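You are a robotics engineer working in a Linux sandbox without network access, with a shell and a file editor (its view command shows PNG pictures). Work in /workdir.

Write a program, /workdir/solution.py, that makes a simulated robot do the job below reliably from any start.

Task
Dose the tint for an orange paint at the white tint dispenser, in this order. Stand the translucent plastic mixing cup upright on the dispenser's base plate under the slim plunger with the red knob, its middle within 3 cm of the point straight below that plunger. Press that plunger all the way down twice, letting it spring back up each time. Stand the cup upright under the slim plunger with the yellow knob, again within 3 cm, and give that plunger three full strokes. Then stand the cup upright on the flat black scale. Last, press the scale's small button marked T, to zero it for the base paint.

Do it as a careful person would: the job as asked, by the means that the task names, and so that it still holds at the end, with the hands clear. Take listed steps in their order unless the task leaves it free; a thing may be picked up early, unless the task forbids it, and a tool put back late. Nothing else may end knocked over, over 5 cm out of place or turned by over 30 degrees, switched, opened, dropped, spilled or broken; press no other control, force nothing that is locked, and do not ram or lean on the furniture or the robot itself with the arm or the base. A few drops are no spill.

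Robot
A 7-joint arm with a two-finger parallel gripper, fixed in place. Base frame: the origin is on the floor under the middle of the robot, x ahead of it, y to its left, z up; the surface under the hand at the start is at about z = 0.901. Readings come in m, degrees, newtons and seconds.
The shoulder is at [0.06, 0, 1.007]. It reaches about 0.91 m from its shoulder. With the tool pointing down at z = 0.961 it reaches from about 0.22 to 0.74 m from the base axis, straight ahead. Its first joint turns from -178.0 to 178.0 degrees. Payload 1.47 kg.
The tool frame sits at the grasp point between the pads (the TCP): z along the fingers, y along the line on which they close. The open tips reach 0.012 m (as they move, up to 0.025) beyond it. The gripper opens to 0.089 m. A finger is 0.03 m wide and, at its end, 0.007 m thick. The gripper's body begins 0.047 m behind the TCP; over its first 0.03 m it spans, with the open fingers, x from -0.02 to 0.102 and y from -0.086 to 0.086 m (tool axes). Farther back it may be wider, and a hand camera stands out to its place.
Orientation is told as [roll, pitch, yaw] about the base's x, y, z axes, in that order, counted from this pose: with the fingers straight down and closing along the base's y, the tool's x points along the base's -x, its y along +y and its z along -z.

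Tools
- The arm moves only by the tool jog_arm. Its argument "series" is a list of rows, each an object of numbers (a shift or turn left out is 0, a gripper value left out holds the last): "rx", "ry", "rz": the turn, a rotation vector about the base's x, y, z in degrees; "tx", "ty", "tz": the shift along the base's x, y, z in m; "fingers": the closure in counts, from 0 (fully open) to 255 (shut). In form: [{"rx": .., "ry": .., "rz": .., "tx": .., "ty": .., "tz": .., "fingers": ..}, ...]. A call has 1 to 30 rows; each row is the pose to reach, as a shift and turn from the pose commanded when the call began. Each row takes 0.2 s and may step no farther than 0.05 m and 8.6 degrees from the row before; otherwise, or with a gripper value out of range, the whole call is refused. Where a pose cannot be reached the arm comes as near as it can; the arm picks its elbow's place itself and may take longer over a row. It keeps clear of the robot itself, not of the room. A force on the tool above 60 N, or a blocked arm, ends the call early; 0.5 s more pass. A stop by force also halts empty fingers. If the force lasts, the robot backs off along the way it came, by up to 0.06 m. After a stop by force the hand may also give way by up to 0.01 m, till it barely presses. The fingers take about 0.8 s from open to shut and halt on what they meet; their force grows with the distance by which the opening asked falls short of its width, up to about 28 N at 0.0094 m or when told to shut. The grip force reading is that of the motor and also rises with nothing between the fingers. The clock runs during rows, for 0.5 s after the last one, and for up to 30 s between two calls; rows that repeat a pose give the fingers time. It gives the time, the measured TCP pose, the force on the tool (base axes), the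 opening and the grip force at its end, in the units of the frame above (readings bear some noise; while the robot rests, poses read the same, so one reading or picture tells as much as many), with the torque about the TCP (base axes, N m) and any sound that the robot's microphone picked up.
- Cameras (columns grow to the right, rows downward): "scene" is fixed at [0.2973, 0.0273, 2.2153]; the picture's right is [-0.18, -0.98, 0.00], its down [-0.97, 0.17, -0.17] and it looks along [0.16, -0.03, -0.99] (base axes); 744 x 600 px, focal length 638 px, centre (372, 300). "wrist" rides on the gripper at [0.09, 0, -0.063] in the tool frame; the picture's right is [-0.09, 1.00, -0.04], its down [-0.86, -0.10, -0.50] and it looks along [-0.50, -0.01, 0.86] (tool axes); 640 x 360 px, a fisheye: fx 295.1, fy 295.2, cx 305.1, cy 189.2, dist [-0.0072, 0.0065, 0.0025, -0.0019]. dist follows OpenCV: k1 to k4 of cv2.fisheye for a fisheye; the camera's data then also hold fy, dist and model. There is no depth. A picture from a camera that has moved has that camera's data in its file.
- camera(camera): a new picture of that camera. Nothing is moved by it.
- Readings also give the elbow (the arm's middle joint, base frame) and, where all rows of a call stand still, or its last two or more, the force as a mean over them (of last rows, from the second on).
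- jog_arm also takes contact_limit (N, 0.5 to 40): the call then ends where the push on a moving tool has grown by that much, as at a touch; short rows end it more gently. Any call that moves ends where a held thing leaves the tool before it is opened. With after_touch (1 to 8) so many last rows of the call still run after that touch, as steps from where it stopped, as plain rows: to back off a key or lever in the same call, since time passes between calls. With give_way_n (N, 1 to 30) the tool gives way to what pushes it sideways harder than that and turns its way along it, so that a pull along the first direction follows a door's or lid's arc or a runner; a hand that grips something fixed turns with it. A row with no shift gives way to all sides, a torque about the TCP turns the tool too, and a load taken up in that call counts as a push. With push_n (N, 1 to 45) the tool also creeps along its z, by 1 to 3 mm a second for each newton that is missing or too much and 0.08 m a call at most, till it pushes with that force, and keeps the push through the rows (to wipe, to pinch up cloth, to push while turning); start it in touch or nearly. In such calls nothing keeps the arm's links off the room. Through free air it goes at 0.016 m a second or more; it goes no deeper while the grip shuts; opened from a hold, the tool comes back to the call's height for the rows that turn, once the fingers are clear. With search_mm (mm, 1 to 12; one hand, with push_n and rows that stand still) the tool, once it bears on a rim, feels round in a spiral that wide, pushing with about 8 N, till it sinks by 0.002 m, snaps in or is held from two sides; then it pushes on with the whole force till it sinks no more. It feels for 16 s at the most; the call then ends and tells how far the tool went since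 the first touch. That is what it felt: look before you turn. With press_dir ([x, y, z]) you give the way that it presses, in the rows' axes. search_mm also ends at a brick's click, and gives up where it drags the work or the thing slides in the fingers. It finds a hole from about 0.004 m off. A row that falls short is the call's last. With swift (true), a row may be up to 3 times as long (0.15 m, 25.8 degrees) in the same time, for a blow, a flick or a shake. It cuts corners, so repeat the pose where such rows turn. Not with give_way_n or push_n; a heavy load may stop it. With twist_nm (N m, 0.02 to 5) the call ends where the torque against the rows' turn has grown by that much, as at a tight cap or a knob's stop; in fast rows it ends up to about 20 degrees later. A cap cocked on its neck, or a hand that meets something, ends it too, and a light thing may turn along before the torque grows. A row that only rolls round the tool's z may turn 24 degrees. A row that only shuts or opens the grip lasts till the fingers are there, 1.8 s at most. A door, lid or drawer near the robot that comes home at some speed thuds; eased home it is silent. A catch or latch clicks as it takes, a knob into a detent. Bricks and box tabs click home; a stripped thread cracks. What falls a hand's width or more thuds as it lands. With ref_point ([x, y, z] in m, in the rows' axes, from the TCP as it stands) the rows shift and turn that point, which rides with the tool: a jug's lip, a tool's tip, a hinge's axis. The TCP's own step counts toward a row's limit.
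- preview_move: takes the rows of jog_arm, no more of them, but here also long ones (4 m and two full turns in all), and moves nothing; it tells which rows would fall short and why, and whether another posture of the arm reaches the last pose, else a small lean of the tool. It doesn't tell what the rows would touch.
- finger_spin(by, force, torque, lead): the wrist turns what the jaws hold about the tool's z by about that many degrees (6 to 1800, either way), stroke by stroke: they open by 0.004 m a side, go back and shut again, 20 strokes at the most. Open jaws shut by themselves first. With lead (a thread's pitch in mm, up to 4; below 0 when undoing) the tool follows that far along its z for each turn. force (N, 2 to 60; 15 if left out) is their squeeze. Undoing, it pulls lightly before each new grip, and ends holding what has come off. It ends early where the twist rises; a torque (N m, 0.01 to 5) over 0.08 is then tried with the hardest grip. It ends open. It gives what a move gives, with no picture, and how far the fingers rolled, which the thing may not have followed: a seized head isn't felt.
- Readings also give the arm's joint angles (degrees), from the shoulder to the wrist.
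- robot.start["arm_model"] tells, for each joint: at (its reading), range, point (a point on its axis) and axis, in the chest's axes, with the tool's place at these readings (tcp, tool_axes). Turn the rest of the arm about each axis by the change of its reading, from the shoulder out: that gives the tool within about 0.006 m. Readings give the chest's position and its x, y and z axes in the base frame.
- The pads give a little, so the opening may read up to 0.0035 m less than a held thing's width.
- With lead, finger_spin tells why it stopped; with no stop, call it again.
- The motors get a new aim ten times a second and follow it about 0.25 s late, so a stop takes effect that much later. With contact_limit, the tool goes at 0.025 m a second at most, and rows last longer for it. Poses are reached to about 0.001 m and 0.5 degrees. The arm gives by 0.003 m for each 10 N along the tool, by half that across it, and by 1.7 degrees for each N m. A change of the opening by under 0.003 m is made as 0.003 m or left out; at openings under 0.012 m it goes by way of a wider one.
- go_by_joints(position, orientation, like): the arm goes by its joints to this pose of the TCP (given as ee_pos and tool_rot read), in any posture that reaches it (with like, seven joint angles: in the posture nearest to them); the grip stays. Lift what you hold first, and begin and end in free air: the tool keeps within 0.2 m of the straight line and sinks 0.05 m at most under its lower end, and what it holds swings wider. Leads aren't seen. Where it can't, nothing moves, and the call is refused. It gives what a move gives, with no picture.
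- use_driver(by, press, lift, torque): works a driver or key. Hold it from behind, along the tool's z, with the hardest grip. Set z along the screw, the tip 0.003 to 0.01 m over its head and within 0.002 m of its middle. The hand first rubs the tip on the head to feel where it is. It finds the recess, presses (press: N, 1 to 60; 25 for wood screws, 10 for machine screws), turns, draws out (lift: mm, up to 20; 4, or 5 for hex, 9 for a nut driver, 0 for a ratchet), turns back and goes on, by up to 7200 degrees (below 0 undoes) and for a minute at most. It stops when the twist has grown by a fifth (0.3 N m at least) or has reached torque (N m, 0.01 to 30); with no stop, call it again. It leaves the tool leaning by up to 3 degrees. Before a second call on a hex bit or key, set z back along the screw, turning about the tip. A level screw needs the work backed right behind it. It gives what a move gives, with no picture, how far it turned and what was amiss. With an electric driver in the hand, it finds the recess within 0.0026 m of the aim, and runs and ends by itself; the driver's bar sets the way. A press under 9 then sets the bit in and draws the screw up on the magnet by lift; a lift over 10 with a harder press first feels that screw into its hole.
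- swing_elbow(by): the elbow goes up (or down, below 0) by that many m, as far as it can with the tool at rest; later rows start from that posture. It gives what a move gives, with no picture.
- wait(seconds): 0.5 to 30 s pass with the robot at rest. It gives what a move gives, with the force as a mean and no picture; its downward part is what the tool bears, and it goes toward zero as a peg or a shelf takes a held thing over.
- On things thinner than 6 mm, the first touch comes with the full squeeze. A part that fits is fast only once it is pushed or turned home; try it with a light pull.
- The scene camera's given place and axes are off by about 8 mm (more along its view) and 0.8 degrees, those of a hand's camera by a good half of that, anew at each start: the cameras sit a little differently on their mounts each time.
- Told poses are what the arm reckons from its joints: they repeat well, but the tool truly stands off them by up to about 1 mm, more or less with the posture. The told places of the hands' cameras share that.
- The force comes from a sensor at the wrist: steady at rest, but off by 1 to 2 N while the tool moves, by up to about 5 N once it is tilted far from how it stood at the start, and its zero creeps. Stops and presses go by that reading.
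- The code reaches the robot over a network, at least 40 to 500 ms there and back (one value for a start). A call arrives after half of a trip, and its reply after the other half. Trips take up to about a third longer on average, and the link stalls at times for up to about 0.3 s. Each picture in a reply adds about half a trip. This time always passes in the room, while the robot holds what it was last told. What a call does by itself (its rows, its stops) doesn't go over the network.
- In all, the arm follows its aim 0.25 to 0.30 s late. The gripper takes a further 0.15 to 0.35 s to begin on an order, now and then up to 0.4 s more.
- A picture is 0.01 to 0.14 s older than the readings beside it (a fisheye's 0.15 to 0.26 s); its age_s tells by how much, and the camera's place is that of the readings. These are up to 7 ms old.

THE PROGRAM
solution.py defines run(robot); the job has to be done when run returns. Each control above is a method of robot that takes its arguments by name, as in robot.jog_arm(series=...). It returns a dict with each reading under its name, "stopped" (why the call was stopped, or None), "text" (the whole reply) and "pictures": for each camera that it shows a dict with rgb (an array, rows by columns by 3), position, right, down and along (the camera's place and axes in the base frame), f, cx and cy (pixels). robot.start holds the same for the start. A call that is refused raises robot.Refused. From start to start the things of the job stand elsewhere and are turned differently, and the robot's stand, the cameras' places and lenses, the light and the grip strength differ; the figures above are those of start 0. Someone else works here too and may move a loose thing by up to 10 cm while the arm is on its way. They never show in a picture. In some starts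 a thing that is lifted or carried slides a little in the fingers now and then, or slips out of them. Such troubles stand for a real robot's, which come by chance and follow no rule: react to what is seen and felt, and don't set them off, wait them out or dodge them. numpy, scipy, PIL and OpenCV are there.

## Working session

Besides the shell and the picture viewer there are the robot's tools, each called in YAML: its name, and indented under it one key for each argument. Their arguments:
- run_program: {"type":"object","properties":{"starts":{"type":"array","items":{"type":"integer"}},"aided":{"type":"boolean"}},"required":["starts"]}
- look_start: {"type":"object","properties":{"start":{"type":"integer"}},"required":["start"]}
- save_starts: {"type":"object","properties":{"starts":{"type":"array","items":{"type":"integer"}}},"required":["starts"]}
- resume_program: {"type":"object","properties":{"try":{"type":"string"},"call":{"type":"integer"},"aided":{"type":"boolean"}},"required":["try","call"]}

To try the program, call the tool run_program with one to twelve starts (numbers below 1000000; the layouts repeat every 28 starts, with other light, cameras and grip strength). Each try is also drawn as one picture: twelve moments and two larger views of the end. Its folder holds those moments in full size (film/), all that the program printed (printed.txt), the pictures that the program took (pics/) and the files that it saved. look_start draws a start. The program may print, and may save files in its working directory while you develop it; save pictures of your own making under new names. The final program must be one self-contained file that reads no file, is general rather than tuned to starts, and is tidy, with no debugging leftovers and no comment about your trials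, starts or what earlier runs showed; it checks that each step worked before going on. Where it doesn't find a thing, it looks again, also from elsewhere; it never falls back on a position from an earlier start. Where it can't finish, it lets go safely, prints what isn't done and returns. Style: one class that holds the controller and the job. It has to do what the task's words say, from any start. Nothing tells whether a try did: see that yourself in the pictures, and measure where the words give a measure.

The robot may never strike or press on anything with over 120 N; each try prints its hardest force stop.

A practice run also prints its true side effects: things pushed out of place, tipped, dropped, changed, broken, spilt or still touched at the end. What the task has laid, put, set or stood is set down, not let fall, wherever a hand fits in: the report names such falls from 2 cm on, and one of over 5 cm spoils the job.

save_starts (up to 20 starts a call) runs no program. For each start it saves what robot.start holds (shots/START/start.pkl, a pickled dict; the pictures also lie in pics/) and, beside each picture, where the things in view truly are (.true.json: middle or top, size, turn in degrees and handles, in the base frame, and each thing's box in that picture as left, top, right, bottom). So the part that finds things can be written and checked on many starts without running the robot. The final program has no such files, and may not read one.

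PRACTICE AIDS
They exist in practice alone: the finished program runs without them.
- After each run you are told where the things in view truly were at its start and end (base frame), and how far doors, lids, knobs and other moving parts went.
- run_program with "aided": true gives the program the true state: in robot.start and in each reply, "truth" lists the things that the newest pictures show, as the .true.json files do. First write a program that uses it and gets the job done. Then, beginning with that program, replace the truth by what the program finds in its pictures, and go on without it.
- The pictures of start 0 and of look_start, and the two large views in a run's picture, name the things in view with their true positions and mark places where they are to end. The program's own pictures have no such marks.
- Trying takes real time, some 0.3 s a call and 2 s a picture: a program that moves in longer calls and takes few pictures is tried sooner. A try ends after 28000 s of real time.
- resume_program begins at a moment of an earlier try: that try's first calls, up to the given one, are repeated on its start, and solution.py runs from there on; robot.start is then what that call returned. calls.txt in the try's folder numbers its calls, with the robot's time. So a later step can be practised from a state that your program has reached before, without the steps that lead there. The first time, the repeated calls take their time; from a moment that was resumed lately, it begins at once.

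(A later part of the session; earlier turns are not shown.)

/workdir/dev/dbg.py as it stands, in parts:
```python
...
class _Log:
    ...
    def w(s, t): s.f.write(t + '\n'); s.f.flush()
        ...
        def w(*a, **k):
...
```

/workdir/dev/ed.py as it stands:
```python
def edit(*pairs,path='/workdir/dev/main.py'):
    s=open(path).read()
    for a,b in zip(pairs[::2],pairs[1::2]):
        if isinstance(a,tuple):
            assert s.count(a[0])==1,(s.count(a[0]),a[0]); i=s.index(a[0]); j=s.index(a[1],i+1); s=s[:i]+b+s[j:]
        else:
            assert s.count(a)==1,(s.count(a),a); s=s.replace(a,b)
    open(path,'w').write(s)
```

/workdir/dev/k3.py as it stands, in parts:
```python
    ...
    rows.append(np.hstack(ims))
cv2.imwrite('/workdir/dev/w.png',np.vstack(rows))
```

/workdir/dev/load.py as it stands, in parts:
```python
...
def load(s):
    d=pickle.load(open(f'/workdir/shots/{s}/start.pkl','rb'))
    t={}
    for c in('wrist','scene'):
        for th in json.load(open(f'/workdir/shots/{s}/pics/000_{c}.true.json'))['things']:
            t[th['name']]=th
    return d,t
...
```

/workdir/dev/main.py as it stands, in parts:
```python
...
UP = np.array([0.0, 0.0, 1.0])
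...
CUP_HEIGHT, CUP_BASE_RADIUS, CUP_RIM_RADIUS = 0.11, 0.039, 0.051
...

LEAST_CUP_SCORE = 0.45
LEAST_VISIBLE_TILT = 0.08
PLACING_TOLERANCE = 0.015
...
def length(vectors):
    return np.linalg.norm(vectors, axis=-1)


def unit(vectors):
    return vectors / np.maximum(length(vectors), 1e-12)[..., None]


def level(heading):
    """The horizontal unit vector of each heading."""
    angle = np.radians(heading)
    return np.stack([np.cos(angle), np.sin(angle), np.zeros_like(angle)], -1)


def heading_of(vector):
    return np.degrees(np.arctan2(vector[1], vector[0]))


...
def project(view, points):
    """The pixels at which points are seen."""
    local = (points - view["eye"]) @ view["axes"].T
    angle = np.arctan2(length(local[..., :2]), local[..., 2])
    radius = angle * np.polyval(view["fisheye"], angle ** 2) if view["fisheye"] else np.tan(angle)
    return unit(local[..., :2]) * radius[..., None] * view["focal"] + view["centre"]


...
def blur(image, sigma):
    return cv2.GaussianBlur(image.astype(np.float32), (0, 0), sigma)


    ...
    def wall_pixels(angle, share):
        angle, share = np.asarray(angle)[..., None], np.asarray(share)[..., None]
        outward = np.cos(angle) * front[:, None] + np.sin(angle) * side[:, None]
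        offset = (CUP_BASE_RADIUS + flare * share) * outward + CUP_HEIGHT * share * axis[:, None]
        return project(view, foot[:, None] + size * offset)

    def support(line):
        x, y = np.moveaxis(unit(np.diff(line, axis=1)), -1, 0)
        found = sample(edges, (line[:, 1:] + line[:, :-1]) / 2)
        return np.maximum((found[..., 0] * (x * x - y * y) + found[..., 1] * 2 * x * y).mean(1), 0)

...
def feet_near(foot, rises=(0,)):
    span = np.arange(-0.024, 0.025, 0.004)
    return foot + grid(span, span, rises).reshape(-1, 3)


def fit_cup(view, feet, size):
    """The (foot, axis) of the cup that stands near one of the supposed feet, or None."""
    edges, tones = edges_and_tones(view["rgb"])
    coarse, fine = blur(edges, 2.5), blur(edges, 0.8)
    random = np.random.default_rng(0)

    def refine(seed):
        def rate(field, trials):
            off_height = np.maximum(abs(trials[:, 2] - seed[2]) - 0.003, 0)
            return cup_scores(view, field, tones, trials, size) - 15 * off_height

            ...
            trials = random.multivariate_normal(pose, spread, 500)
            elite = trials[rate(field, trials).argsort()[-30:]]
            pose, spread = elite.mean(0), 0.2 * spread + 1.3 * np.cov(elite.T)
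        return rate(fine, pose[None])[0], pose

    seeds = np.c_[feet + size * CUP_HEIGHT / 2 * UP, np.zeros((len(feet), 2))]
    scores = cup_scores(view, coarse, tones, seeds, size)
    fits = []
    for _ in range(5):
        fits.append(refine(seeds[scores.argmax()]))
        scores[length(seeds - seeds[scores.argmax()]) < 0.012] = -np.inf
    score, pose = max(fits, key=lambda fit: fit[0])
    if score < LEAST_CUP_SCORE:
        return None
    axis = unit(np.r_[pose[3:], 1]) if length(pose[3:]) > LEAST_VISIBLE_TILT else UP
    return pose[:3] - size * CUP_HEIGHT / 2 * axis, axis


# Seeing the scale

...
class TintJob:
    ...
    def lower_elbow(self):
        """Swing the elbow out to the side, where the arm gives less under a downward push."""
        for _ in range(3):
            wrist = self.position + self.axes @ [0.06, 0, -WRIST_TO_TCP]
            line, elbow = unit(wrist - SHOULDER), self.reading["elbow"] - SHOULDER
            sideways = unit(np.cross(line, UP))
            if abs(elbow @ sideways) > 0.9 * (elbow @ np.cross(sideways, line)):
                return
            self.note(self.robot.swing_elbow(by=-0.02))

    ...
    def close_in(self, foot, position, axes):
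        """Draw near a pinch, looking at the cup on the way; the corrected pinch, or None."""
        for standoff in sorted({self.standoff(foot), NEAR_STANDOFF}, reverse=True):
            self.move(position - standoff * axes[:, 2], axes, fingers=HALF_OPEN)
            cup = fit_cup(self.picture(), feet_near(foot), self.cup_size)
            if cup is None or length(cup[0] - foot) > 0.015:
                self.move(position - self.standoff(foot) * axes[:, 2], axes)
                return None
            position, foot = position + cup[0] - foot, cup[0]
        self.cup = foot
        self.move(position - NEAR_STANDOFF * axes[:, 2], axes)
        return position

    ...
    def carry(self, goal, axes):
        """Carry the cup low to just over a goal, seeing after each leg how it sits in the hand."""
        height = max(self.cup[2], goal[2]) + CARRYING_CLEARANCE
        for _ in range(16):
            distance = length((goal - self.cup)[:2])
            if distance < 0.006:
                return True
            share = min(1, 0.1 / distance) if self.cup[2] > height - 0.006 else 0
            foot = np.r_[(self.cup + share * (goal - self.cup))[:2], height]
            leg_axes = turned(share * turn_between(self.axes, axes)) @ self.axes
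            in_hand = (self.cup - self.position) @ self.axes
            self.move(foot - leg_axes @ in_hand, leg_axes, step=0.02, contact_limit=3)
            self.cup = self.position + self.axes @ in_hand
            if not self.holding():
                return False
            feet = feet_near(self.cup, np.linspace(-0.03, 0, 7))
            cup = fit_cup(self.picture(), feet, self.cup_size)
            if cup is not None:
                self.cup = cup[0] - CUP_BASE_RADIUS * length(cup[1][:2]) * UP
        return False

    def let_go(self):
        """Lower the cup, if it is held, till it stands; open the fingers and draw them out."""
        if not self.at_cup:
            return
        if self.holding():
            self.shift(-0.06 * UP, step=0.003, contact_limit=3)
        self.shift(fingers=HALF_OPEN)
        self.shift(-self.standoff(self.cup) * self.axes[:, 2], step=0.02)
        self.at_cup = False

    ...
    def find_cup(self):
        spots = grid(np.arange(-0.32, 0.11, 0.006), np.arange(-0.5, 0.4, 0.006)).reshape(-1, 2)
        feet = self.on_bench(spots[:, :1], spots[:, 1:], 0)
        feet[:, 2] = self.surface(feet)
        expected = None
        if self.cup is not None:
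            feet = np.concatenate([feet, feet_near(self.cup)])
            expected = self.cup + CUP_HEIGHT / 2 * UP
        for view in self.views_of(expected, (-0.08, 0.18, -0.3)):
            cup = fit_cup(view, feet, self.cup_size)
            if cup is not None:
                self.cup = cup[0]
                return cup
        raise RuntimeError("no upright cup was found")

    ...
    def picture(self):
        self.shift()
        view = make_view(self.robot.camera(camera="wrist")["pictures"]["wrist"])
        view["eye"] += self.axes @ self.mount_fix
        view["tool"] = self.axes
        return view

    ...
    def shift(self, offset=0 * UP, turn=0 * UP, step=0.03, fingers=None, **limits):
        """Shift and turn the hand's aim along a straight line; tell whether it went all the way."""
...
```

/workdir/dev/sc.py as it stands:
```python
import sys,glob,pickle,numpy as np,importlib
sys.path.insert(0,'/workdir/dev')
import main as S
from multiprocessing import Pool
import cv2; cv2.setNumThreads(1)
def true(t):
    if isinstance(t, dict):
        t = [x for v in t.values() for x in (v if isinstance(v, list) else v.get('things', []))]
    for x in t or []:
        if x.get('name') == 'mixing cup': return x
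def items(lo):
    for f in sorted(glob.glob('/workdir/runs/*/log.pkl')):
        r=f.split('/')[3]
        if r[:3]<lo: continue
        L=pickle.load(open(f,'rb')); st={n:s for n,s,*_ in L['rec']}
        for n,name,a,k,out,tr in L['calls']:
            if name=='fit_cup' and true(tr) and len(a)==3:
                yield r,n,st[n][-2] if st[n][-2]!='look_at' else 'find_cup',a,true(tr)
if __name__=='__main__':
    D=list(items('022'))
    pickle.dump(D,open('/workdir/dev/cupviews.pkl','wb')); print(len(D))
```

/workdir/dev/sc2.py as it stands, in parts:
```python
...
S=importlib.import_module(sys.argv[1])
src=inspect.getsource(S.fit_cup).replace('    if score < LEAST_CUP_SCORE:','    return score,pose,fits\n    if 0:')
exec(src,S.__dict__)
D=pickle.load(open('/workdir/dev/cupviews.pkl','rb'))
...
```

```bash
cd /workdir; python3 - <<'E'
import re
s=open('dev/sc.py').read()
s=s.replace("st[n][-2] if st[n][-2]!='look_at' else 'find_cup'","next(k for k in ('find_cup','close_in','carry') if k in st[n])")
open('dev/sc.py','w').write(s)
E
python3 dev/sc.py; cat > dev/sc3.py <<'E'
import sys,pickle,numpy as np,importlib,inspect,time
sys.path.insert(0,'/workdir/dev')
import cv2; cv2.setNumThreads(1)
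from multiprocessing import Pool
import main as S
from main import blur
src=inspect.getsource(S.fit_cup).replace('    if score < LEAST_CUP_SCORE:','    return score,pose,fits\n    if 0:').replace('range(5)','range(3)')
exec(src,S.__dict__)
D=[d for d in pickle.load(open('/workdir/dev/cupviews.pkl','rb')) if d[2]=='find_cup']
def variant(w2,s2,g,pct=15):
    def edges_and_tones(rgb):
        red, green, blue = cv2.split(np.log(rgb.astype(np.float32) + 25))
        light = (red + green + blue) / 3
        light -= np.percentile(light, 90)
        tones = blur(light, 0.8), blur(green - red, 1.8), blur(green - blue, 1.8)
        edges, energy = 0, 0
        for tone, weight in zip(tones+(blur(light,s2),), (1, 5, 1.3,w2)):
            down, right = np.gradient(weight * tone)
            edges = edges + np.dstack([down ** 2 - right ** 2, -2 * down * right])
            energy = energy + down ** 2 + right ** 2
        grain = g * np.percentile(energy, pct) + 1e-7
        return edges / (energy + grain)[..., None], np.dstack(tones)
    return edges_and_tones
def one(x):
    i,v=x; S.edges_and_tones=variant(*v)
    r,n,kind,(view,feet,size),t=D[i]; c=np.array(t['centre']); foot=c-.055*S.UP
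    sc,pose,fits=S.fit_cup(view,S.feet_near(foot),size); w=S.level(S.heading_of(c-view['eye'])); e=pose[:3]-c
    _,_,fits=S.fit_cup(view,feet[S.length(feet-foot)>.07],size)
    false=max([f[0] for f in fits if S.length(f[1][:3]-c)>.04],default=0)
    return r,n,sc,1000*np.array([e@w,e@np.cross(S.UP,w),e[2]]),false
if __name__=='__main__':
    np.set_printoptions(precision=1,suppress=True,linewidth=200)
    for v in eval(sys.argv[1]):
        with Pool(2) as p: R=p.map(one,[(i,v) for i in range(len(D)) if not (D[i][0]=='027_start210' and D[i][1] in (61,65,77,81))])
        g=np.array([x[3] for x in R])
        print(v,'true low',100*np.sort([x[2] for x in R])[[0,1,2,3,4,6,9,14,30,60]],'false hi',100*np.sort([x[4] for x in R])[::-1][[0,1,2,4,9,30,60]],'mean',g.mean(0),'std',g.std(0),'max',abs(g).max(0),flush=True)
E
OMP_NUM_THREADS=1 timeout 570 python3 dev/sc3.py "[(0,2,2.5),(2.5,2,2.5),(4,2,2.5),(3,1.5,2.5),(0,2,1.0),(2.5,2,1.0)]"
```

```text
390
(0, 2, 2.5) true low [36.8 38.7 39.9 40.  46.4 49.6 51.2 54.5 64.3 69.4] false hi [49.8 45.3 42.1 41.6 38.  32.3 27.1] mean [ 0.8 -0.9 -0.1] std [2.8 1.6 1.7] max [11.4  7.   3.4]
(2.5, 2, 2.5) true low [31.9 34.5 39.6 41.8 42.6 45.6 48.6 51.4 60.1 67.2] false hi [57.9 49.8 48.8 46.  42.3 35.9 31.3] mean [ 1.1 -1.  -0.4] std [2.9 1.6 1.6] max [11.7  7.3  2.9]
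(4, 2, 2.5) true low [31.1 35.  39.6 39.9 42.7 45.7 47.6 50.3 58.8 65.6] false hi [58.6 51.7 50.5 47.6 45.1 38.6 33.7] mean [ 1.2 -1.  -0.4] std [3.2 1.6 1.6] max [11.3  7.3  3.7]
(3, 1.5, 2.5) true low [36.2 37.2 41.3 44.7 46.5 49.2 51.3 54.4 62.2 69. ] false hi [57.6 48.9 46.7 46.  43.1 37.  31.7] mean [ 1.1 -1.  -0.2] std [3.2 1.5 1.7] max [11.9  6.9  2.9]
(0, 2, 1.0) true low [47.9 50.1 50.5 51.3 54.6 57.6 59.4 63.4 70.9 74.8] false hi [51.4 49.5 47.8 47.  43.6 36.6 31.3] mean [ 1.1 -0.8 -0.2] std [2.8 1.5 1.7] max [11.4  7.   3.4]
(2.5, 2, 1.0) true low [43.4 45.6 49.4 50.  51.8 54.2 56.2 60.6 67.  72.3] false hi [59.  56.8 52.6 50.6 48.9 41.4 36.8] mean [ 1.4 -0.9 -0.5] std [3.  1.5 1.5] max [11.6  6.6  2.8]
```

```bash
cd /workdir; python3 - <<'E'
s=open('dev/sc3.py').read()
s=s.replace("def variant(w2,s2,g,pct=15):","def variant(g,s1=0.8,wr=5,wb=1.3,sc=1.8,pct=15):").replace("blur(light, 0.8), blur(green - red, 1.8), blur(green - blue, 1.8)","blur(light, s1), blur(green - red, sc), blur(green - blue, sc)").replace("zip(tones+(blur(light,s2),), (1, 5, 1.3,w2))","zip(tones, (1, wr, wb))")
open('dev/sc3.py','w').write(s)
E
OMP_NUM_THREADS=1 timeout 575 python3 dev/sc3.py "[(0.3,),(0.6,0.6),(0.6,0.8,2.5,0.7),(0.6,0.8,5,2.5),(0.6,1.0,3,1.3)]"
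```

```text
(0.3,) true low [58.  58.5 59.5 60.2 60.8 62.5 65.7 69.8 74.8 78.7] false hi [58.3 53.9 53.8 52.2 50.1 41.5 36.4] mean [ 1.3 -0.8 -0.3] std [2.9 1.5 1.7] max [11.4  6.6  3.3]
(0.6, 0.6) true low [51.6 53.1 53.5 55.7 56.8 60.6 61.  65.7 71.6 76.3] false hi [52.4 49.7 48.9 48.3 45.6 38.  32.4] mean [ 1.3 -0.8 -0.3] std [2.9 1.5 1.7] max [11.3  6.9  3.4]
(0.6, 0.8, 2.5, 0.7) true low [49.5 52.3 54.8 55.1 58.9 60.2 61.6 65.3 71.4 75.8] false hi [55.5 51.1 51.  50.5 48.8 40.7 35.9] mean [ 1.3 -0.9 -0.3] std [3.1 1.5 1.7] max [11.7  6.8  3.5]
(0.6, 0.8, 5, 2.5) true low [52.  55.1 55.4 55.8 57.3 59.4 63.  67.  73.7 77.7] false hi [54.1 52.2 49.9 49.3 46.7 39.3 33.5] mean [ 1.2 -0.8 -0.2] std [2.7 1.5 1.6] max [11.4  6.8  3.4]
(0.6, 1.0, 3, 1.3) true low [51.5 54.3 55.4 56.  57.9 59.5 62.7 66.9 72.8 76.8] false hi [56.3 55.6 51.4 51.2 49.5 41.8 35.9] mean [ 1.3 -0.8 -0.3] std [3.  1.5 1.7] max [11.7  6.4  3.4]
```

```bash
cd /workdir; OMP_NUM_THREADS=1 timeout 575 python3 dev/sc3.py "[(0.3,0.6,5,2.5),(0.05,0.6,5,2.5),(0.3,0.6,8,4),(0.3,0.45,7,3.5),(0.3,0.6,4,2,1.3)]"
```

```text
(0.3, 0.6, 5, 2.5) true low [56.1 58.3 58.5 59.  60.4 62.2 65.1 69.1 74.5 78.5] false hi [57.5 52.1 52.  51.4 48.3 40.2 35. ] mean [ 1.3 -0.8 -0.3] std [2.8 1.5 1.6] max [11.2  6.9  3.4]
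(0.05, 0.6, 5, 2.5) true low [61.4 61.7 62.9 63.1 63.9 66.7 68.6 71.1 76.5 80.3] false hi [63.3 57.7 55.7 55.6 51.9 43.2 38.5] mean [ 1.4 -0.8 -0.4] std [2.9 1.5 1.6] max [10.7  6.7  3.4]
(0.3, 0.6, 8, 4) true low [57.5 58.4 59.2 59.6 61.3 61.6 65.  68.6 74.9 78.7] false hi [57.3 51.8 51.8 51.4 47.9 41.1 35.5] mean [ 1.  -0.8 -0.2] std [2.7 1.6 1.6] max [8.9 7.1 3.3]
(0.3, 0.45, 7, 3.5) true low [56.2 56.7 56.8 57.1 59.5 61.9 63.8 67.6 73.7 77.8] false hi [56.2 50.6 50.6 49.8 47.5 39.7 34.2] mean [ 1.2 -0.8 -0.3] std [2.8 1.6 1.7] max [9.7 7.  3.3]
(0.3, 0.6, 4, 2, 1.3) true low [50.8 53.1 54.1 55.9 57.5 60.  62.1 65.8 73.4 77.6] false hi [54.3 49.9 48.9 48.6 46.4 38.9 33. ] mean [ 1.2 -0.8 -0.2] std [2.7 1.5 1.7] max [11.5  6.8  3.5]
```

```bash
cd /workdir; python3 - <<'E'
import sys; sys.path.insert(0,'dev')
from ed import edit
edit("tones = blur(light, 0.8),","tones = blur(light, 0.6),","zip(tones, (1, 5, 1.3))","zip(tones, (1, 8, 4))","grain = 2.5 * np","grain = 0.3 * np")
E
cat > dev/sc4.py <<'E'
import sys,pickle,numpy as np,importlib,inspect,time
sys.path.insert(0,'/workdir/dev')
import cv2; cv2.setNumThreads(1)
from multiprocessing import Pool
import main as S
src=inspect.getsource(S.fit_cup).replace('    if score < LEAST_CUP_SCORE:','    return score,pose,fits\n    if 0:').replace('range(5)','range(3)')
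exec(src,S.__dict__)
base=inspect.getsource(S.cup_scores)+inspect.getsource(S.edges_and_tones)
D=[d for d in pickle.load(open('/workdir/dev/cupviews.pkl','rb')) if d[2]=='find_cup' and not (d[0]=='027_start210' and d[1] in (61,65,77,81))]
def one(i):
    r,n,kind,(view,feet,size),t=D[i]; c=np.array(t['centre']); foot=c-.055*S.UP
    sc,pose,fits=S.fit_cup(view,S.feet_near(foot),size); w=S.level(S.heading_of(c-view['eye'])); e=pose[:3]-c
    _,_,fits=S.fit_cup(view,feet[S.length(feet-foot)>.07],size)
    false=max([f for f in fits if S.length(f[1][:3]-c)>.04],default=(0,None),key=lambda f:f[0])
    return i,n,sc,1000*np.array([e@w,e@np.cross(S.UP,w),e[2]]),*false
if __name__=='__main__':
    np.set_printoptions(precision=1,suppress=True,linewidth=200)
    for v in eval(sys.argv[1]):
        s=base
        for a,b in zip(v[::2],v[1::2]):
            assert a in s,a
            s=s.replace(a,b)
        exec(s,S.__dict__)
        with Pool(2) as p: R=p.map(one,range(len(D)))
        g=np.array([x[3] for x in R])
        print(v,'\n  true low',100*np.sort([x[2] for x in R])[[0,1,2,3,4,6,9,14,30,60]],'false hi',100*np.sort([x[4] for x in R])[::-1][[0,1,2,4,9,30,60]],'mean',g.mean(0),'std',g.std(0),'max',abs(g).max(0),flush=True)
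    ims=[]
    for x in sorted(R,key=lambda x:-x[4])[:9]:
        v=D[x[0]][3][0]; im=v['rgb'].copy(); ax=S.unit(np.r_[x[5][3:],1]); foot=x[5][:3]-.055*ax
        e1=S.unit(np.cross(ax,[1,0,0])); e2=np.cross(ax,e1); t=np.linspace(0,6.28,30)[:,None]
        for h,rr in((0,.039),(.11,.051)):
            for p in S.project(v,foot+h*ax+rr*(np.cos(t)*e1+np.sin(t)*e2)): cv2.circle(im,tuple(int(round(q)) for q in p),1,(255,0,0),-1)
        im=im[::-1,::-1,::-1].copy(); cv2.putText(im,f'{D[x[0]][0]}:{x[1]} {x[4]:.2f} vs {x[2]:.2f}',(5,25),0,.7,(0,255,0),2); ims.append(im)
    cv2.imwrite('/workdir/dev/w.png',np.vstack([np.hstack(ims[i:i+3]) for i in (0,3,6)]))
E
OMP_NUM_THREADS=1 python3 dev/sc4.py "[()]"
```

```text
() 
  true low [57.5 58.4 59.2 59.6 61.3 61.6 65.  68.6 74.9 78.7] false hi [57.3 51.8 51.8 51.4 47.9 41.1 35.5] mean [ 1.  -0.8 -0.2] std [2.7 1.6 1.6] max [8.9 7.1 3.3]
```

View /workdir/dev/w.png

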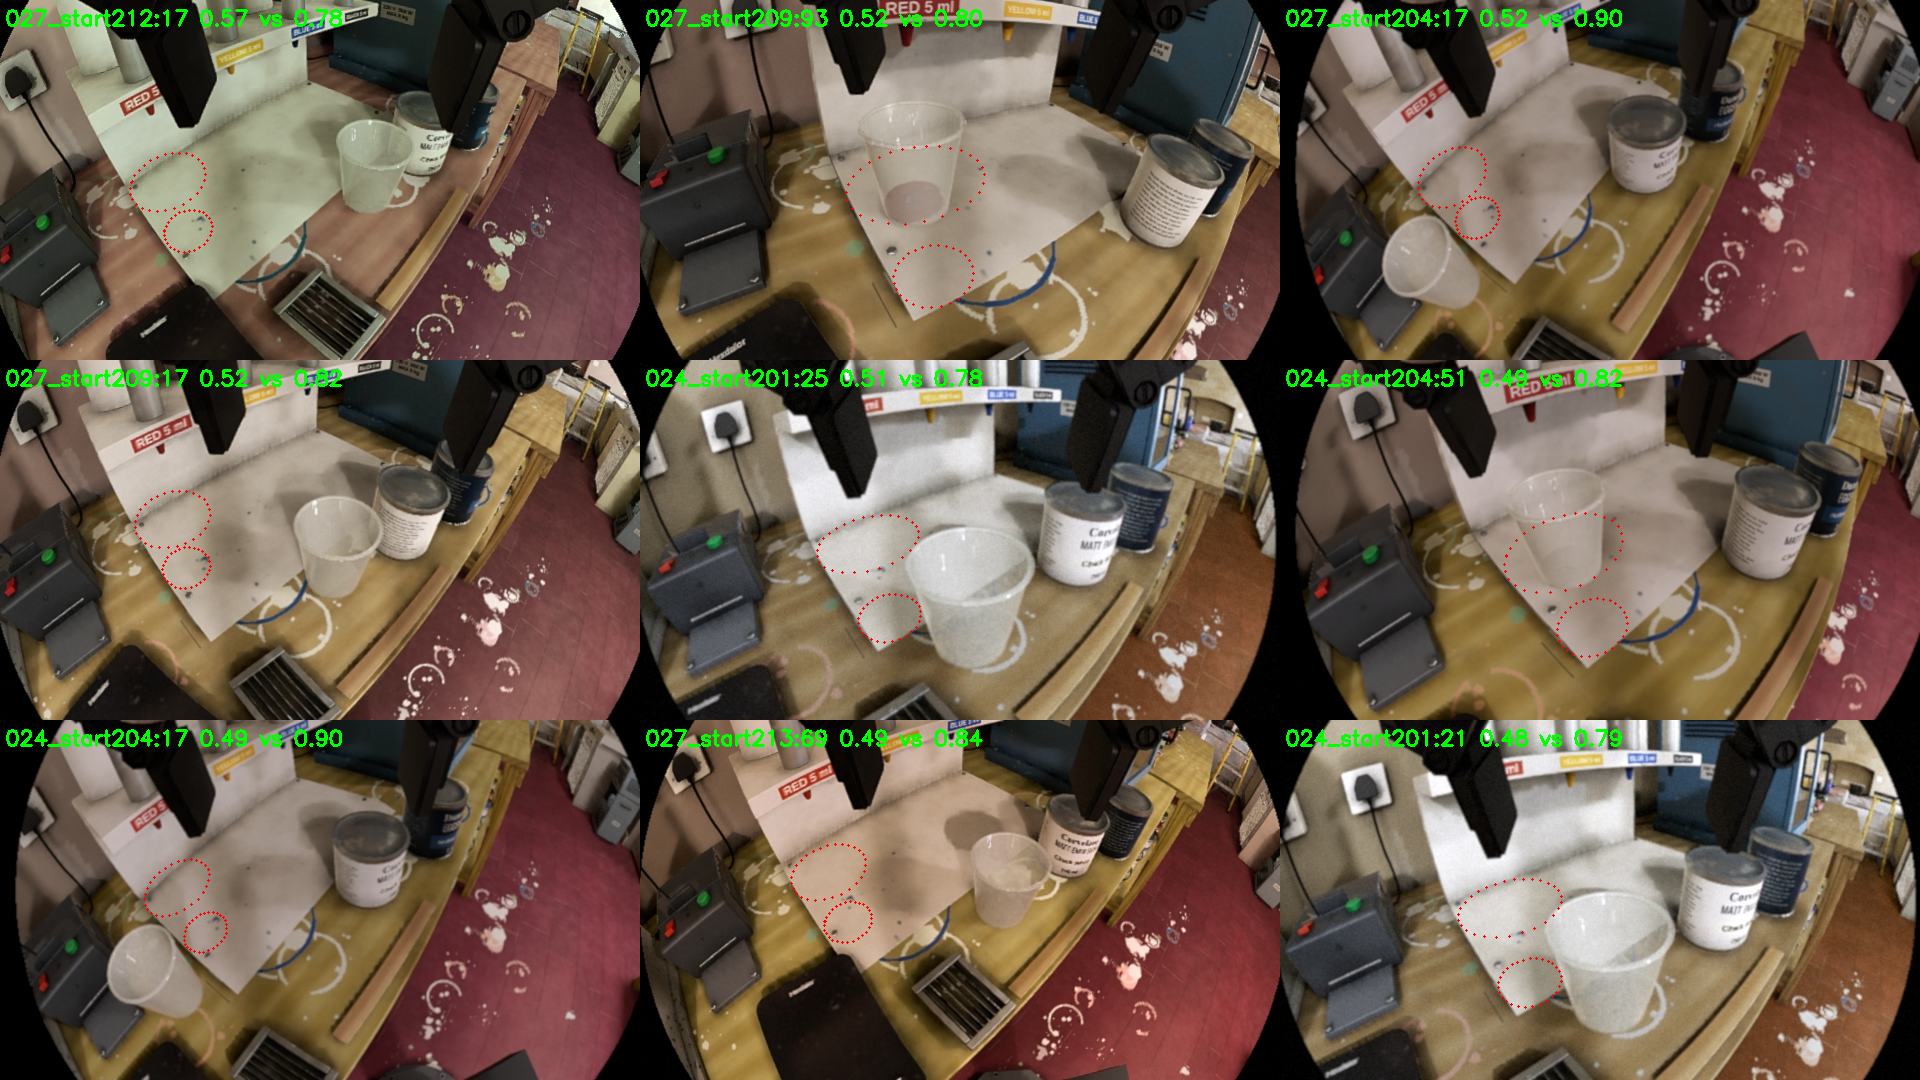

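```bash
cd /workdir; OMP_NUM_THREADS=1 timeout 575 python3 dev/sc4.py "(lambda A=('support(wall_pixels(np.linspace(0, 2 * np.pi, 29), 1.014)),','support(wall_pixels(np.linspace(-1.57, 1.57, 15), 1.014)),support(wall_pixels(np.linspace(1.57, 4.71, 15), 1.014)),'),W='[0.35, 0.11, 0.27, 0.27]':[
A+(W,'[0.27,0.15,0.1,0.24,0.24]'),
('0.3 * np.percentile(energy, 15) + 1e-7','2e-5'),
('0.3 * np.percentile(energy, 15) + 1e-7','5e-5'),
('(found[..., 0] * (x * x - y * y) + found[..., 1] * 2 * x * y).mean(1)','((found[..., 0] * (x * x - y * y) + found[..., 1] * 2 * x * y)**3).mean(1)'),
A+(W,'[0.27,0.15,0.1,0.24,0.24]','0.3 * np.percentile(energy, 15) + 1e-7','2e-5'),
])()"; python3 - <<'E'
import sys,pickle,numpy as np,cv2
sys.path.insert(0,'/workdir/dev')
import main as S
seen=set()
for r,n,k,a,t in pickle.load(open('/workdir/dev/cupviews.pkl','rb')):
    if r[-3:] in seen: continue
    seen.add(r[-3:]); e,T=S.edges_and_tones(a[0]['rgb']); E=[ (np.array(np.gradient(w*T[...,i]))**2).sum(0) for i,w in enumerate((1,8,4))]
    print(r,'%.1e'%(0.3*np.percentile(sum(E),15)),['%.1e'%np.percentile(x,30) for x in E])
E
```

```text
('support(wall_pixels(np.linspace(0, 2 * np.pi, 29), 1.014)),', 'support(wall_pixels(np.linspace(-1.57, 1.57, 15), 1.014)),support(wall_pixels(np.linspace(1.57, 4.71, 15), 1.014)),', '[0.35, 0.11, 0.27, 0.27]', '[0.27,0.15,0.1,0.24,0.24]') 
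  true low [57.3 58.6 59.6 59.8 60.7 61.4 63.8 68.3 74.1 78.2] false hi [54.7 50.8 49.9 48.1 46.3 38.1 33. ] mean [ 0.9 -0.7 -0.2] std [2.8 1.5 1.5] max [9.1 7.2 3.3]
('0.3 * np.percentile(energy, 15) + 1e-7', '2e-5') 
  true low [59.  62.5 63.6 63.6 64.3 66.5 68.3 70.8 76.6 79.8] false hi [61.5 56.2 55.7 53.8 50.2 41.9 37.6] mean [ 1.  -0.8 -0.3] std [2.8 1.5 1.6] max [9.2 7.2 3.3]
('0.3 * np.percentile(energy, 15) + 1e-7', '5e-5') 
  true low [57.2 59.  61.  61.1 61.9 64.6 66.1 69.2 75.  78.5] false hi [58.2 53.9 52.8 51.  47.4 39.1 35.7] mean [ 1.  -0.8 -0.2] std [2.7 1.5 1.6] max [9.2 7.1 3.3]
('(found[..., 0] * (x * x - y * y) + found[..., 1] * 2 * x * y).mean(1)', '((found[..., 0] * (x * x - y * y) + found[..., 1] * 2 * x * y)**3).mean(1)') 
  true low [26.2 27.8 28.7 29.9 30.8 33.8 37.1 43.  51.8 58.8] false hi [35.3 33.6 33.3 32.2 29.4 22.7 17.6] mean [ 0.8 -0.9 -0. ] std [2.9 1.6 1.8] max [11.2  7.4  3.5]
('support(wall_pixels(np.linspace(0, 2 * np.pi, 29), 1.014)),', 'support(wall_pixels(np.linspace(-1.57, 1.57, 15), 1.014)),support(wall_pixels(np.linspace(1.57, 4.71, 15), 1.014)),', '[0.35, 0.11, 0.27, 0.27]', '[0.27,0.15,0.1,0.24,0.24]', '0.3 * np.percentile(energy, 15) + 1e-7', '2e-5') 
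  true low [59.  62.3 63.6 63.8 63.9 65.3 67.5 70.8 76.  79.4] false hi [59.1 54.9 54.6 52.  48.3 40.6 35.1] mean [ 0.9 -0.7 -0.3] std [2.8 1.6 1.5] max [8.9 7.2 3.2]
024_start201 1.2e-04 ['1.9e-04', '2.6e-04', '1.3e-04']
024_start202 8.0e-05 ['1.3e-04', '2.3e-04', '6.0e-05']
024_start203 4.6e-05 ['9.2e-05', '1.0e-04', '4.0e-05']
024_start204 6.1e-05 ['7.6e-05', '1.8e-04', '5.2e-05']
024_start205 1.3e-04 ['1.7e-04', '3.0e-04', '1.1e-04']
024_start206 6.8e-05 ['1.1e-04', '1.4e-04', '4.4e-05']
024_start207 6.2e-05 ['1.0e-04', '1.6e-04', '4.7e-05']
024_start208 7.4e-05 ['1.4e-04', '1.4e-04', '7.4e-05']
027_start209 6.7e-05 ['1.1e-04', '1.8e-04', '4.4e-05']
027_start210 1.4e-04 ['2.1e-04', '3.7e-04', '1.5e-04']
027_start211 7.1e-05 ['1.1e-04', '2.0e-04', '5.6e-05']
027_start212 6.0e-05 ['8.5e-05', '2.2e-04', '4.1e-05']
027_start213 9.4e-05 ['1.1e-04', '2.3e-04', '8.2e-05']
```

```bash
cd /workdir; OMP_NUM_THREADS=1 timeout 575 python3 dev/sc4.py "(lambda A=('support(wall_pixels(np.linspace(0, 2 * np.pi, 29), 1.014)),','support(wall_pixels(np.linspace(-1.57, 1.57, 15), 1.014)),support(wall_pixels(np.linspace(1.57, 4.71, 15), 1.014)),','[0.35, 0.11, 0.27, 0.27]','[0.3,0.15,0.1,0.225,0.225]','0.3 * np.percentile(energy, 15) + 1e-7','5e-5'):[
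A,
A+('np.gradient(weight * tone)','np.gradient(weight * (tone-blur(tone,5)))'),
A+('np.gradient(weight * tone)','np.gradient(weight * (tone-blur(tone,10)))'),
A+('return edges / (energy + grain)[..., None],','edges=edges / (energy + grain)[..., None]; return 1.2*(edges-0.5*blur(edges,8)),'),
A+('parts + 0.1)) - 0.1','parts + 0.02)) - 0.02'),
])()"
```

```text
('support(wall_pixels(np.linspace(0, 2 * np.pi, 29), 1.014)),', 'support(wall_pixels(np.linspace(-1.57, 1.57, 15), 1.014)),support(wall_pixels(np.linspace(1.57, 4.71, 15), 1.014)),', '[0.35, 0.11, 0.27, 0.27]', '[0.3,0.15,0.1,0.225,0.225]', '0.3 * np.percentile(energy, 15) + 1e-7', '5e-5') 
  true low [57.1 58.7 61.2 61.3 61.6 62.9 64.6 69.2 74.  77.1] false hi [54.4 51.4 51.2 48.1 45.6 37.6 32. ] mean [ 0.9 -0.7 -0.3] std [2.8 1.5 1.5] max [9.4 7.3 3.3]
('support(wall_pixels(np.linspace(0, 2 * np.pi, 29), 1.014)),', 'support(wall_pixels(np.linspace(-1.57, 1.57, 15), 1.014)),support(wall_pixels(np.linspace(1.57, 4.71, 15), 1.014)),', '[0.35, 0.11, 0.27, 0.27]', '[0.3,0.15,0.1,0.225,0.225]', '0.3 * np.percentile(energy, 15) + 1e-7', '5e-5', 'np.gradient(weight * tone)', 'np.gradient(weight * (tone-blur(tone,5)))') 
  true low [50.  51.  51.4 51.6 53.9 54.  57.6 61.  67.1 72.6] false hi [45.9 44.8 43.7 41.1 38.8 33.9 28.6] mean [ 0.9 -0.7 -0.6] std [3.  1.6 1.6] max [13.1  6.8  3.5]
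('support(wall_pixels(np.linspace(0, 2 * np.pi, 29), 1.014)),', 'support(wall_pixels(np.linspace(-1.57, 1.57, 15), 1.014)),support(wall_pixels(np.linspace(1.57, 4.71, 15), 1.014)),', '[0.35, 0.11, 0.27, 0.27]', '[0.3,0.15,0.1,0.225,0.225]', '0.3 * np.percentile(energy, 15) + 1e-7', '5e-5', 'np.gradient(weight * tone)', 'np.gradient(weight * (tone-blur(tone,10)))') 
  true low [50.5 53.7 54.4 56.3 56.3 59.2 61.3 64.4 71.  75.1] false hi [51.9 50.3 48.5 46.2 44.1 37.5 30.6] mean [ 0.7 -0.7 -0.1] std [2.9 1.6 1.7] max [10.4  7.2  3.1]
('support(wall_pixels(np.linspace(0, 2 * np.pi, 29), 1.014)),', 'support(wall_pixels(np.linspace(-1.57, 1.57, 15), 1.014)),support(wall_pixels(np.linspace(1.57, 4.71, 15), 1.014)),', '[0.35, 0.11, 0.27, 0.27]', '[0.3,0.15,0.1,0.225,0.225]', '0.3 * np.percentile(energy, 15) + 1e-7', '5e-5', 'return edges / (energy + grain)[..., None],', 'edges=edges / (energy + grain)[..., None]; return 1.2*(edges-0.5*blur(edges,8)),') 
  true low [58.3 58.3 59.1 59.3 62.3 62.6 64.1 67.7 70.8 74.4] false hi [49.7 49.5 48.7 46.4 42.6 36.2 30.1] mean [ 0.5 -0.7 -0.1] std [2.9 1.6 1.6] max [9.3 7.2 3.2]
('support(wall_pixels(np.linspace(0, 2 * np.pi, 29), 1.014)),', 'support(wall_pixels(np.linspace(-1.57, 1.57, 15), 1.014)),support(wall_pixels(np.linspace(1.57, 4.71, 15), 1.014)),', '[0.35, 0.11, 0.27, 0.27]', '[0.3,0.15,0.1,0.225,0.225]', '0.3 * np.percentile(energy, 15) + 1e-7', '5e-5', 'parts + 0.1)) - 0.1', 'parts + 0.02)) - 0.02') 
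  true low [57.1 58.6 61.2 61.3 61.7 62.7 64.6 69.1 74.  77.1] false hi [53.9 51.  50.9 49.4 45.  37.8 31.7] mean [ 0.9 -0.7 -0.3] std [2.8 1.6 1.5] max [9.3 7.3 3.3]
```

```bash
cd /workdir; python3 - <<'E'
import sys; sys.path.insert(0,'dev')
from ed import edit
edit("""    parts = np.array([support(wall_pixels(np.linspace(0, 2 * np.pi, 29), 1.014)),
""","""    parts = np.array([support(wall_pixels(half_round, 1.014)),
                      support(wall_pixels(half_round + np.pi, 1.014)),
""","    upward = np.linspace(0.03, 0.93, 11)\n","    upward, half_round = np.linspace(0.03, 0.93, 11), np.linspace(-np.pi / 2, np.pi / 2, 15)\n",
"[0.35, 0.11, 0.27, 0.27]","[0.3, 0.15, 0.1, 0.225, 0.225]",
"Rim, base and both flanks have to lie along edges, and the inside has to be pale and even.","Near rim, far rim, base and flanks have to lie along edges, and the inside be pale and even.",
"""    grain = 0.3 * np.percentile(energy, 15) + 1e-7
    return edges / (energy + grain)[..., None], np.dstack(tones)
""","""    edges /= energy[..., None] + 5e-5
    return 1.2 * edges - 0.6 * blur(edges, 8), np.dstack(tones)
""",'''    """Edge directions (as doubled angles, faint edges counting nearly in full) and log colours."""
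''','''    """Edge directions, as doubled angles, and log colours.

    Faint edges count nearly in full, but broad shading does not.
    """
''')
E
OMP_NUM_THREADS=1 timeout 575 python3 dev/sc4.py "(lambda A='1.2 * edges - 0.6 * blur(edges, 8)':[
(A,'1.4*edges-1.4*blur(edges,8)'),
(A,'1.3*edges-1.0*blur(edges,8)'),
(A,'1.4*edges-1.0*blur(edges,5)'),
(A,'1.25*edges-1.25*blur(edges,14)'),
])()"
```

```text
('1.2 * edges - 0.6 * blur(edges, 8)', '1.4*edges-1.4*blur(edges,8)') 
  true low [49.2 50.6 50.7 52.  53.5 53.8 55.6 56.1 59.3 63.1] false hi [58.1 49.7 43.6 40.9 40.4 33.9 29.7] mean [ 0.1 -0.6  0.1] std [3.  1.6 1.6] max [10.7  7.2  3.2]
('1.2 * edges - 0.6 * blur(edges, 8)', '1.3*edges-1.0*blur(edges,8)') 
  true low [54.5 55.7 56.9 58.9 59.2 59.4 61.  61.8 64.8 69. ] false hi [54.2 46.6 44.8 41.7 40.6 35.4 29.6] mean [ 0.3 -0.7  0. ] std [3.  1.6 1.6] max [10.5  7.2  3.1]
('1.2 * edges - 0.6 * blur(edges, 8)', '1.4*edges-1.0*blur(edges,5)') 
  true low [49.1 51.  52.5 52.7 53.2 54.9 55.5 57.  60.6 63.7] false hi [47.8 42.6 41.5 39.6 36.9 32.1 27.6] mean [-0.  -0.6  0.2] std [3.1 1.6 1.6] max [10.5  7.2  3.2]
('1.2 * edges - 0.6 * blur(edges, 8)', '1.25*edges-1.25*blur(edges,14)') 
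  true low [58.5 58.6 62.7 63.3 64.1 64.6 65.8 67.7 70.2 73.8] false hi [59.8 51.9 50.9 48.1 46.1 39.7 32.4] mean [ 0.6 -0.7 -0.2] std [2.9 1.6 1.6] max [9.3 7.2 3.3]
```

```bash
cd /workdir; OMP_NUM_THREADS=1 timeout 570 python3 dev/sc2.py main
```

```text
027_start210 81 find_cup 0.22 [ -85.2 -239.6   -3.6] false 0.22 dist 0.32
024_start204 43 carry 0.24 [6.  3.3 5.5] false 0.00 dist 0.12
027_start210 65 find_cup 0.30 [-152.8 -199.7   -0.3] false 0.30 dist 0.41
027_start210 61 find_cup 0.35 [-72.7  15.5  -2.5] false 0.35 dist 0.51
027_start202 46 carry 0.37 [ 5.8 -3.1 -0.7] false 0.00 dist 0.11
027_start202 37 carry 0.38 [ 4.3 -1.6 -1. ] false 0.00 dist 0.11
027_start207 119 carry 0.38 [ 1.6 -1.1  0.5] false 0.00 dist 0.11
027_start207 194 carry 0.40 [1.5 0.6 0. ] false 0.00 dist 0.11
027_start207 56 carry 0.40 [ 0.1 -0.1  0.2] false 0.19 dist 0.11
024_start203 43 carry 0.41 [ 0.  -0.5  0. ] false 0.20 dist 0.11
027_start202 40 carry 0.41 [ 3.5 -1.5 -1.7] false 0.00 dist 0.11
024_start203 191 carry 0.42 [3.7 0.1 1. ] false 0.00 dist 0.11
024_start202 37 carry 0.42 [ 5.5 -2.4  0.3] false 0.00 dist 0.10
027_start210 225 carry 0.42 [ 3.  -1.1 -1.3] false 0.00 dist 0.11
024_start207 94 carry 0.42 [ 1.5 -0.9 -0.3] false 0.00 dist 0.11
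027_start207 185 carry 0.42 [ 2.6 -1.4 -1.4] false 0.00 dist 0.11
027_start207 191 carry 0.42 [ 2.  -1.3 -0.8] false 0.00 dist 0.11
027_start207 116 carry 0.43 [ 0.5 -0.8  0.4] false 0.00 dist 0.11
024_start207 43 carry 0.44 [ 3.6 -1.2 -0.5] false 0.00 dist 0.11
024_start207 97 carry 0.44 [ 1.1 -0.6 -0.3] false 0.00 dist 0.11
027_start207 50 carry 0.44 [ 1.9 -1.   0. ] false 0.00 dist 0.11
024_start202 43 carry 0.44 [ 7.4 -3.9  0.9] false 0.00 dist 0.10
027_start210 43 carry 0.44 [-0.3 -0.5  0.8] false 0.00 dist 0.11
027_start207 197 carry 0.44 [ 2.   0.3 -0.8] false 0.00 dist 0.11
024_start206 181 carry 0.45 [ 1.3 -0.4  0.4] false 0.00 dist 0.12
024_start207 37 carry 0.45 [ 2.8 -0.9 -0. ] false 0.00 dist 0.11
027_start207 113 carry 0.45 [ 2.5 -1.6  0.1] false 0.00 dist 0.11
024_start202 40 carry 0.46 [ 3.9 -1.   0.2] false 0.00 dist 0.10
027_start207 59 carry 0.46 [ 2.  -1.3  0.4] false 0.00 dist 0.11
027_start210 40 carry 0.46 [ 1.2 -0.2  0.6] false 0.26 dist 0.11
027_start207 188 carry 0.46 [ 1.9 -1.3 -0.2] false 0.00 dist 0.11
024_start203 40 carry 0.46 [ 2.5 -0.3 -1.4] false 0.00 dist 0.11
carry 165 165 score pct [41.6 48.9 57.4 61.7] mean [ 1.  -0.8  0.1] std [2.2 0.9 1.3] max [7.4 3.9 5.5] false max [25.6 25.8 25.8 26.6 34.1] t 0.54
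close_in 81 81 score pct [53.7 60.6 66.8 73. ] mean [ 1.6 -1.   0.1] std [3.3 1.1 1.3] max [10.6  5.2  4.2] false max [ 0.   0.  23.2 24.3 30.3] t 0.51
find_cup 144 141 score pct [57.6 68.9 74.5 77.5] mean [ 0.4 -0.7  0. ] std [3.4 1.6 3.5] max [10.2  7.2 21.7] false max [46.3 46.5 47.4 48.7 49.5] t 0.74
```

```bash
cd /workdir; sed 's/\[0.3, 0.15, 0.1, 0.225, 0.225\]/[0.2, 0.2, 0.12, 0.24, 0.24]/' dev/main.py > dev/mb.py; cp runs/027_start210/solution.py dev/mold.py; OMP_NUM_THREADS=1 python3 dev/sc2.py mb carry,close_in | (head -8; tail -2); OMP_NUM_THREADS=1 python3 dev/sc2.py mold carry,close_in > /tmp/o; head -5 /tmp/o; tail -2 /tmp/o;  OMP_NUM_THREADS=1 python3 dev/sc4.py "[('[0.3, 0.15, 0.1, 0.225, 0.225]','[0.2, 0.2, 0.12, 0.24, 0.24]')]"; python3 - <<'E'
import pickle,numpy as np
np.set_printoptions(precision=1,suppress=True)
R=pickle.load(open('/workdir/dev/sc_mb.pkl','rb'))
for k in ('carry','close_in'):
    v=[x for x in R if x[2]==k]; g=np.array([x[4] for x in v]); print(k,100*np.percentile([x[3] for x in v],[0,1,5,25,50]),g.mean(0),g.std(0),abs(g).max(0))
E
```

```text
024_start204 43 carry 0.27 [-1.3 -1.2  7.6] false 0.00 dist 0.12
024_start202 37 carry 0.38 [ 5.  -2.7  0.8] false 0.00 dist 0.10
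027_start207 191 carry 0.41 [ 1.1 -0.7  0. ] false 0.00 dist 0.11
024_start202 43 carry 0.42 [ 7.2 -3.7  1. ] false 0.00 dist 0.10
027_start202 37 carry 0.46 [ 1.5 -1.4  0.3] false 0.00 dist 0.11
024_start202 40 carry 0.47 [ 3.7 -1.   0.1] false 0.00 dist 0.10
027_start210 231 carry 0.47 [ 0.6 -0.7  0.5] false 0.00 dist 0.11
027_start207 116 carry 0.47 [-0.1 -0.5  0.9] false 0.00 dist 0.11
024_start201 163 close_in 0.48 [0.3 0.5 0.1] false 0.00 dist 0.25
027_start202 37 carry 0.49 [ 2.2 -1.6  0.5] false 0.00 dist 0.11
024_start202 37 carry 0.49 [ 4.9 -2.7  1.6] false 0.00 dist 0.10
024_start208 166 close_in 0.50 [ 4.7  0.1 -1.2] false 0.00 dist 0.25
024_start201 166 close_in 0.50 [-0.6 -0.  -0. ] false 0.00 dist 0.18
carry 165 165 score pct [52.9 60.6 64.6 68.3] mean [ 0.3 -0.8  0.7] std [1.4 0.7 0.9] max [4.9 3.  3.6] false max [27.5 27.7 28.9 30.1 33.4] t 0.50
close_in 81 81 score pct [50.8 58.5 68.7 73.6] mean [ 2.1 -1.3 -0.1] std [3.  1.2 1.1] max [9.7 5.4 3.1] false max [ 0.  0.  0.  0. 28.] t 0.47
('[0.3, 0.15, 0.1, 0.225, 0.225]', '[0.2, 0.2, 0.12, 0.24, 0.24]') 
  true low [57.8 58.5 58.6 59.6 62.  63.4 65.  68.2 71.1 75. ] false hi [50.8 48.1 48.1 46.6 42.9 35.7 30.9] mean [ 0.6 -0.7 -0. ] std [2.8 1.6 1.6] max [9.4 7.1 3.3]
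carry [26.6 40.  47.9 54.6 58.4] [ 0.3 -0.8  0.5] [1.7 0.8 1.1] [7.2 3.7 7.6]
close_in [50.5 50.8 53.3 60.7 67.5] [ 1.5 -1.   0.1] [3.1 1.1 1.1] [10.2  5.2  3.2]
```

```bash
cd /workdir; python3 - <<'E'
import sys; sys.path.insert(0,'dev')
from ed import edit
edit("[0.3, 0.15, 0.1, 0.225, 0.225]","[0.2, 0.2, 0.12, 0.24, 0.24]",
"""    edges /= energy[..., None] + 5e-5
    return 1.2 * edges - 0.6 * blur(edges, 8), np.dstack(tones)
""","""    return edges / (energy[..., None] + 5e-5), np.dstack(tones)
""",'''    """Edge directions, as doubled angles, and log colours.

    Faint edges count nearly in full, but broad shading does not.
    """
''','''    """Edge directions (as doubled angles, faint edges counting nearly in full) and log colours."""
''',"""    coarse, fine = blur(edges, 2.5), blur(edges, 0.8)
""","""    shading = blur(edges, 8)
    coarse, fine = blur(edges, 2.5), 1.2 * blur(edges, 0.8) - 0.6 * shading
""")
E
OMP_NUM_THREADS=1 python3 dev/sc2.py main > /tmp/o; head -14 /tmp/o; tail -3 /tmp/o; OMP_NUM_THREADS=1 python3 dev/sc4.py "[()]"
```

```text
027_start210 81 find_cup 0.24 [ -85.7 -239.7   -3.5] false 0.24 dist 0.32
027_start210 65 find_cup 0.29 [-149.7 -202.5   -0.9] false 0.29 dist 0.41
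024_start204 43 carry 0.34 [ 5.4 -3.6 -1.7] false 0.00 dist 0.12
027_start210 61 find_cup 0.35 [-70.6  15.   -3.5] false 0.35 dist 0.51
024_start202 37 carry 0.38 [ 4.1 -2.2  1.1] false 0.00 dist 0.10
027_start202 37 carry 0.39 [ 3.5 -1.3 -1.9] false 0.00 dist 0.11
024_start202 43 carry 0.43 [ 6.5 -3.3  1. ] false 0.00 dist 0.10
027_start210 140 carry 0.44 [ 1.6 -1.9  0.8] false 0.00 dist 0.11
027_start210 231 carry 0.47 [ 0.6 -0.7  0.4] false 0.00 dist 0.11
024_start202 40 carry 0.47 [ 3.6 -1.   0. ] false 0.00 dist 0.10
027_start210 40 carry 0.48 [ 1.3 -0.4  0.8] false 0.21 dist 0.11
027_start207 116 carry 0.48 [-0.  -0.4  0.6] false 0.00 dist 0.11
027_start202 210 find_cup 0.48 [ 6.3 -1.8 -8. ] false 0.29 dist 0.27
027_start207 185 carry 0.48 [ 0.3 -0.4  1.6] false 0.00 dist 0.11
carry 165 165 score pct [47.9 53.7 58.5 62.7] mean [ 0.3 -0.8  0.5] std [1.7 0.8 1. ] max [6.5 3.6 3.6] false max [27.1 27.2 28.5 31.  33.8] t 0.46
close_in 81 81 score pct [53.7 60.1 67.5 74. ] mean [ 1.6 -1.   0.2] std [3.2 1.1 1.2] max [10.   5.1  4.3] false max [ 0.   0.   0.   0.  20.9] t 0.43
find_cup 144 141 score pct [57.  69.1 74.9 78.2] mean [ 0.4 -0.7  0. ] std [3.2 1.6 3.1] max [ 9.7  7.1 22.2] false max [45.7 46.5 47.6 48.1 50.7] t 0.62
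() 
  true low [57.7 58.4 58.6 59.6 62.  63.3 64.9 68.1 71.  74.9] false hi [50.7 48.1 48.  46.6 42.9 35.7 30.9] mean [ 0.5 -0.7  0. ] std [2.7 1.6 1.6] max [9.3 7.1 3.1]
```

```bash
cd /workdir; python3 - <<'E'
import sys; sys.path.insert(0,'dev')
from ed import edit
edit("LEAST_CUP_SCORE = 0.45\n","CLEAR_CUP_SCORE, FAINT_CUP_SCORE = 0.53, 0.33\n",
'''def fit_cup(view, feet, size):
    """The (foot, axis) of the cup that stands near one of the supposed feet, or None."""
''','''def fit_cup(view, feet, size, expected):
    """The (foot, axis) of the cup that stands near one of the supposed feet, or None.

    A faint outline is believed only where the foot is expected.
    """
''',
'''    if score < LEAST_CUP_SCORE:
        return None
    axis = unit(np.r_[pose[3:], 1]) if length(pose[3:]) > LEAST_VISIBLE_TILT else UP
    return pose[:3] - size * CUP_HEIGHT / 2 * axis, axis
''','''    axis = unit(np.r_[pose[3:], 1]) if length(pose[3:]) > LEAST_VISIBLE_TILT else UP
    foot = pose[:3] - size * CUP_HEIGHT / 2 * axis
    in_place = expected is not None and length((foot - expected)[:2]) < 0.015
    return (foot, axis) if score > (FAINT_CUP_SCORE if in_place else CLEAR_CUP_SCORE) else None
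''',
"feet_near(foot), self.cup_size)","feet_near(foot), self.cup_size, foot)",
"fit_cup(self.picture(), feet, self.cup_size)","fit_cup(self.picture(), feet, self.cup_size, self.cup)",
"fit_cup(view, feet, self.cup_size)","fit_cup(view, feet, self.cup_size, self.cup)",
'''            self.shift(-0.06 * UP, step=0.003, contact_limit=3)
''','''            to_foot = self.cup - self.position
            self.shift(-0.06 * UP, step=0.003, contact_limit=3)
            self.cup = self.position + to_foot
''')
E
cat > solution.py <<'E'
def run(robot):
    r=robot.jog_arm(series=[{"tz":-0.003},{"tz":-0.006}])
    for i in range(16):
        r=robot.jog_arm(series=[{"tz":-0.001}])
        fs=[robot.jog_arm(series=[{}])['force'][2] for _ in range(3)]
        print(i,r['ee_pos'],r['force'],fs,r.get('heard'),r['stopped'])
    robot.jog_arm(series=[{"tz":0.03}])
E
```

```text
(no output)
```

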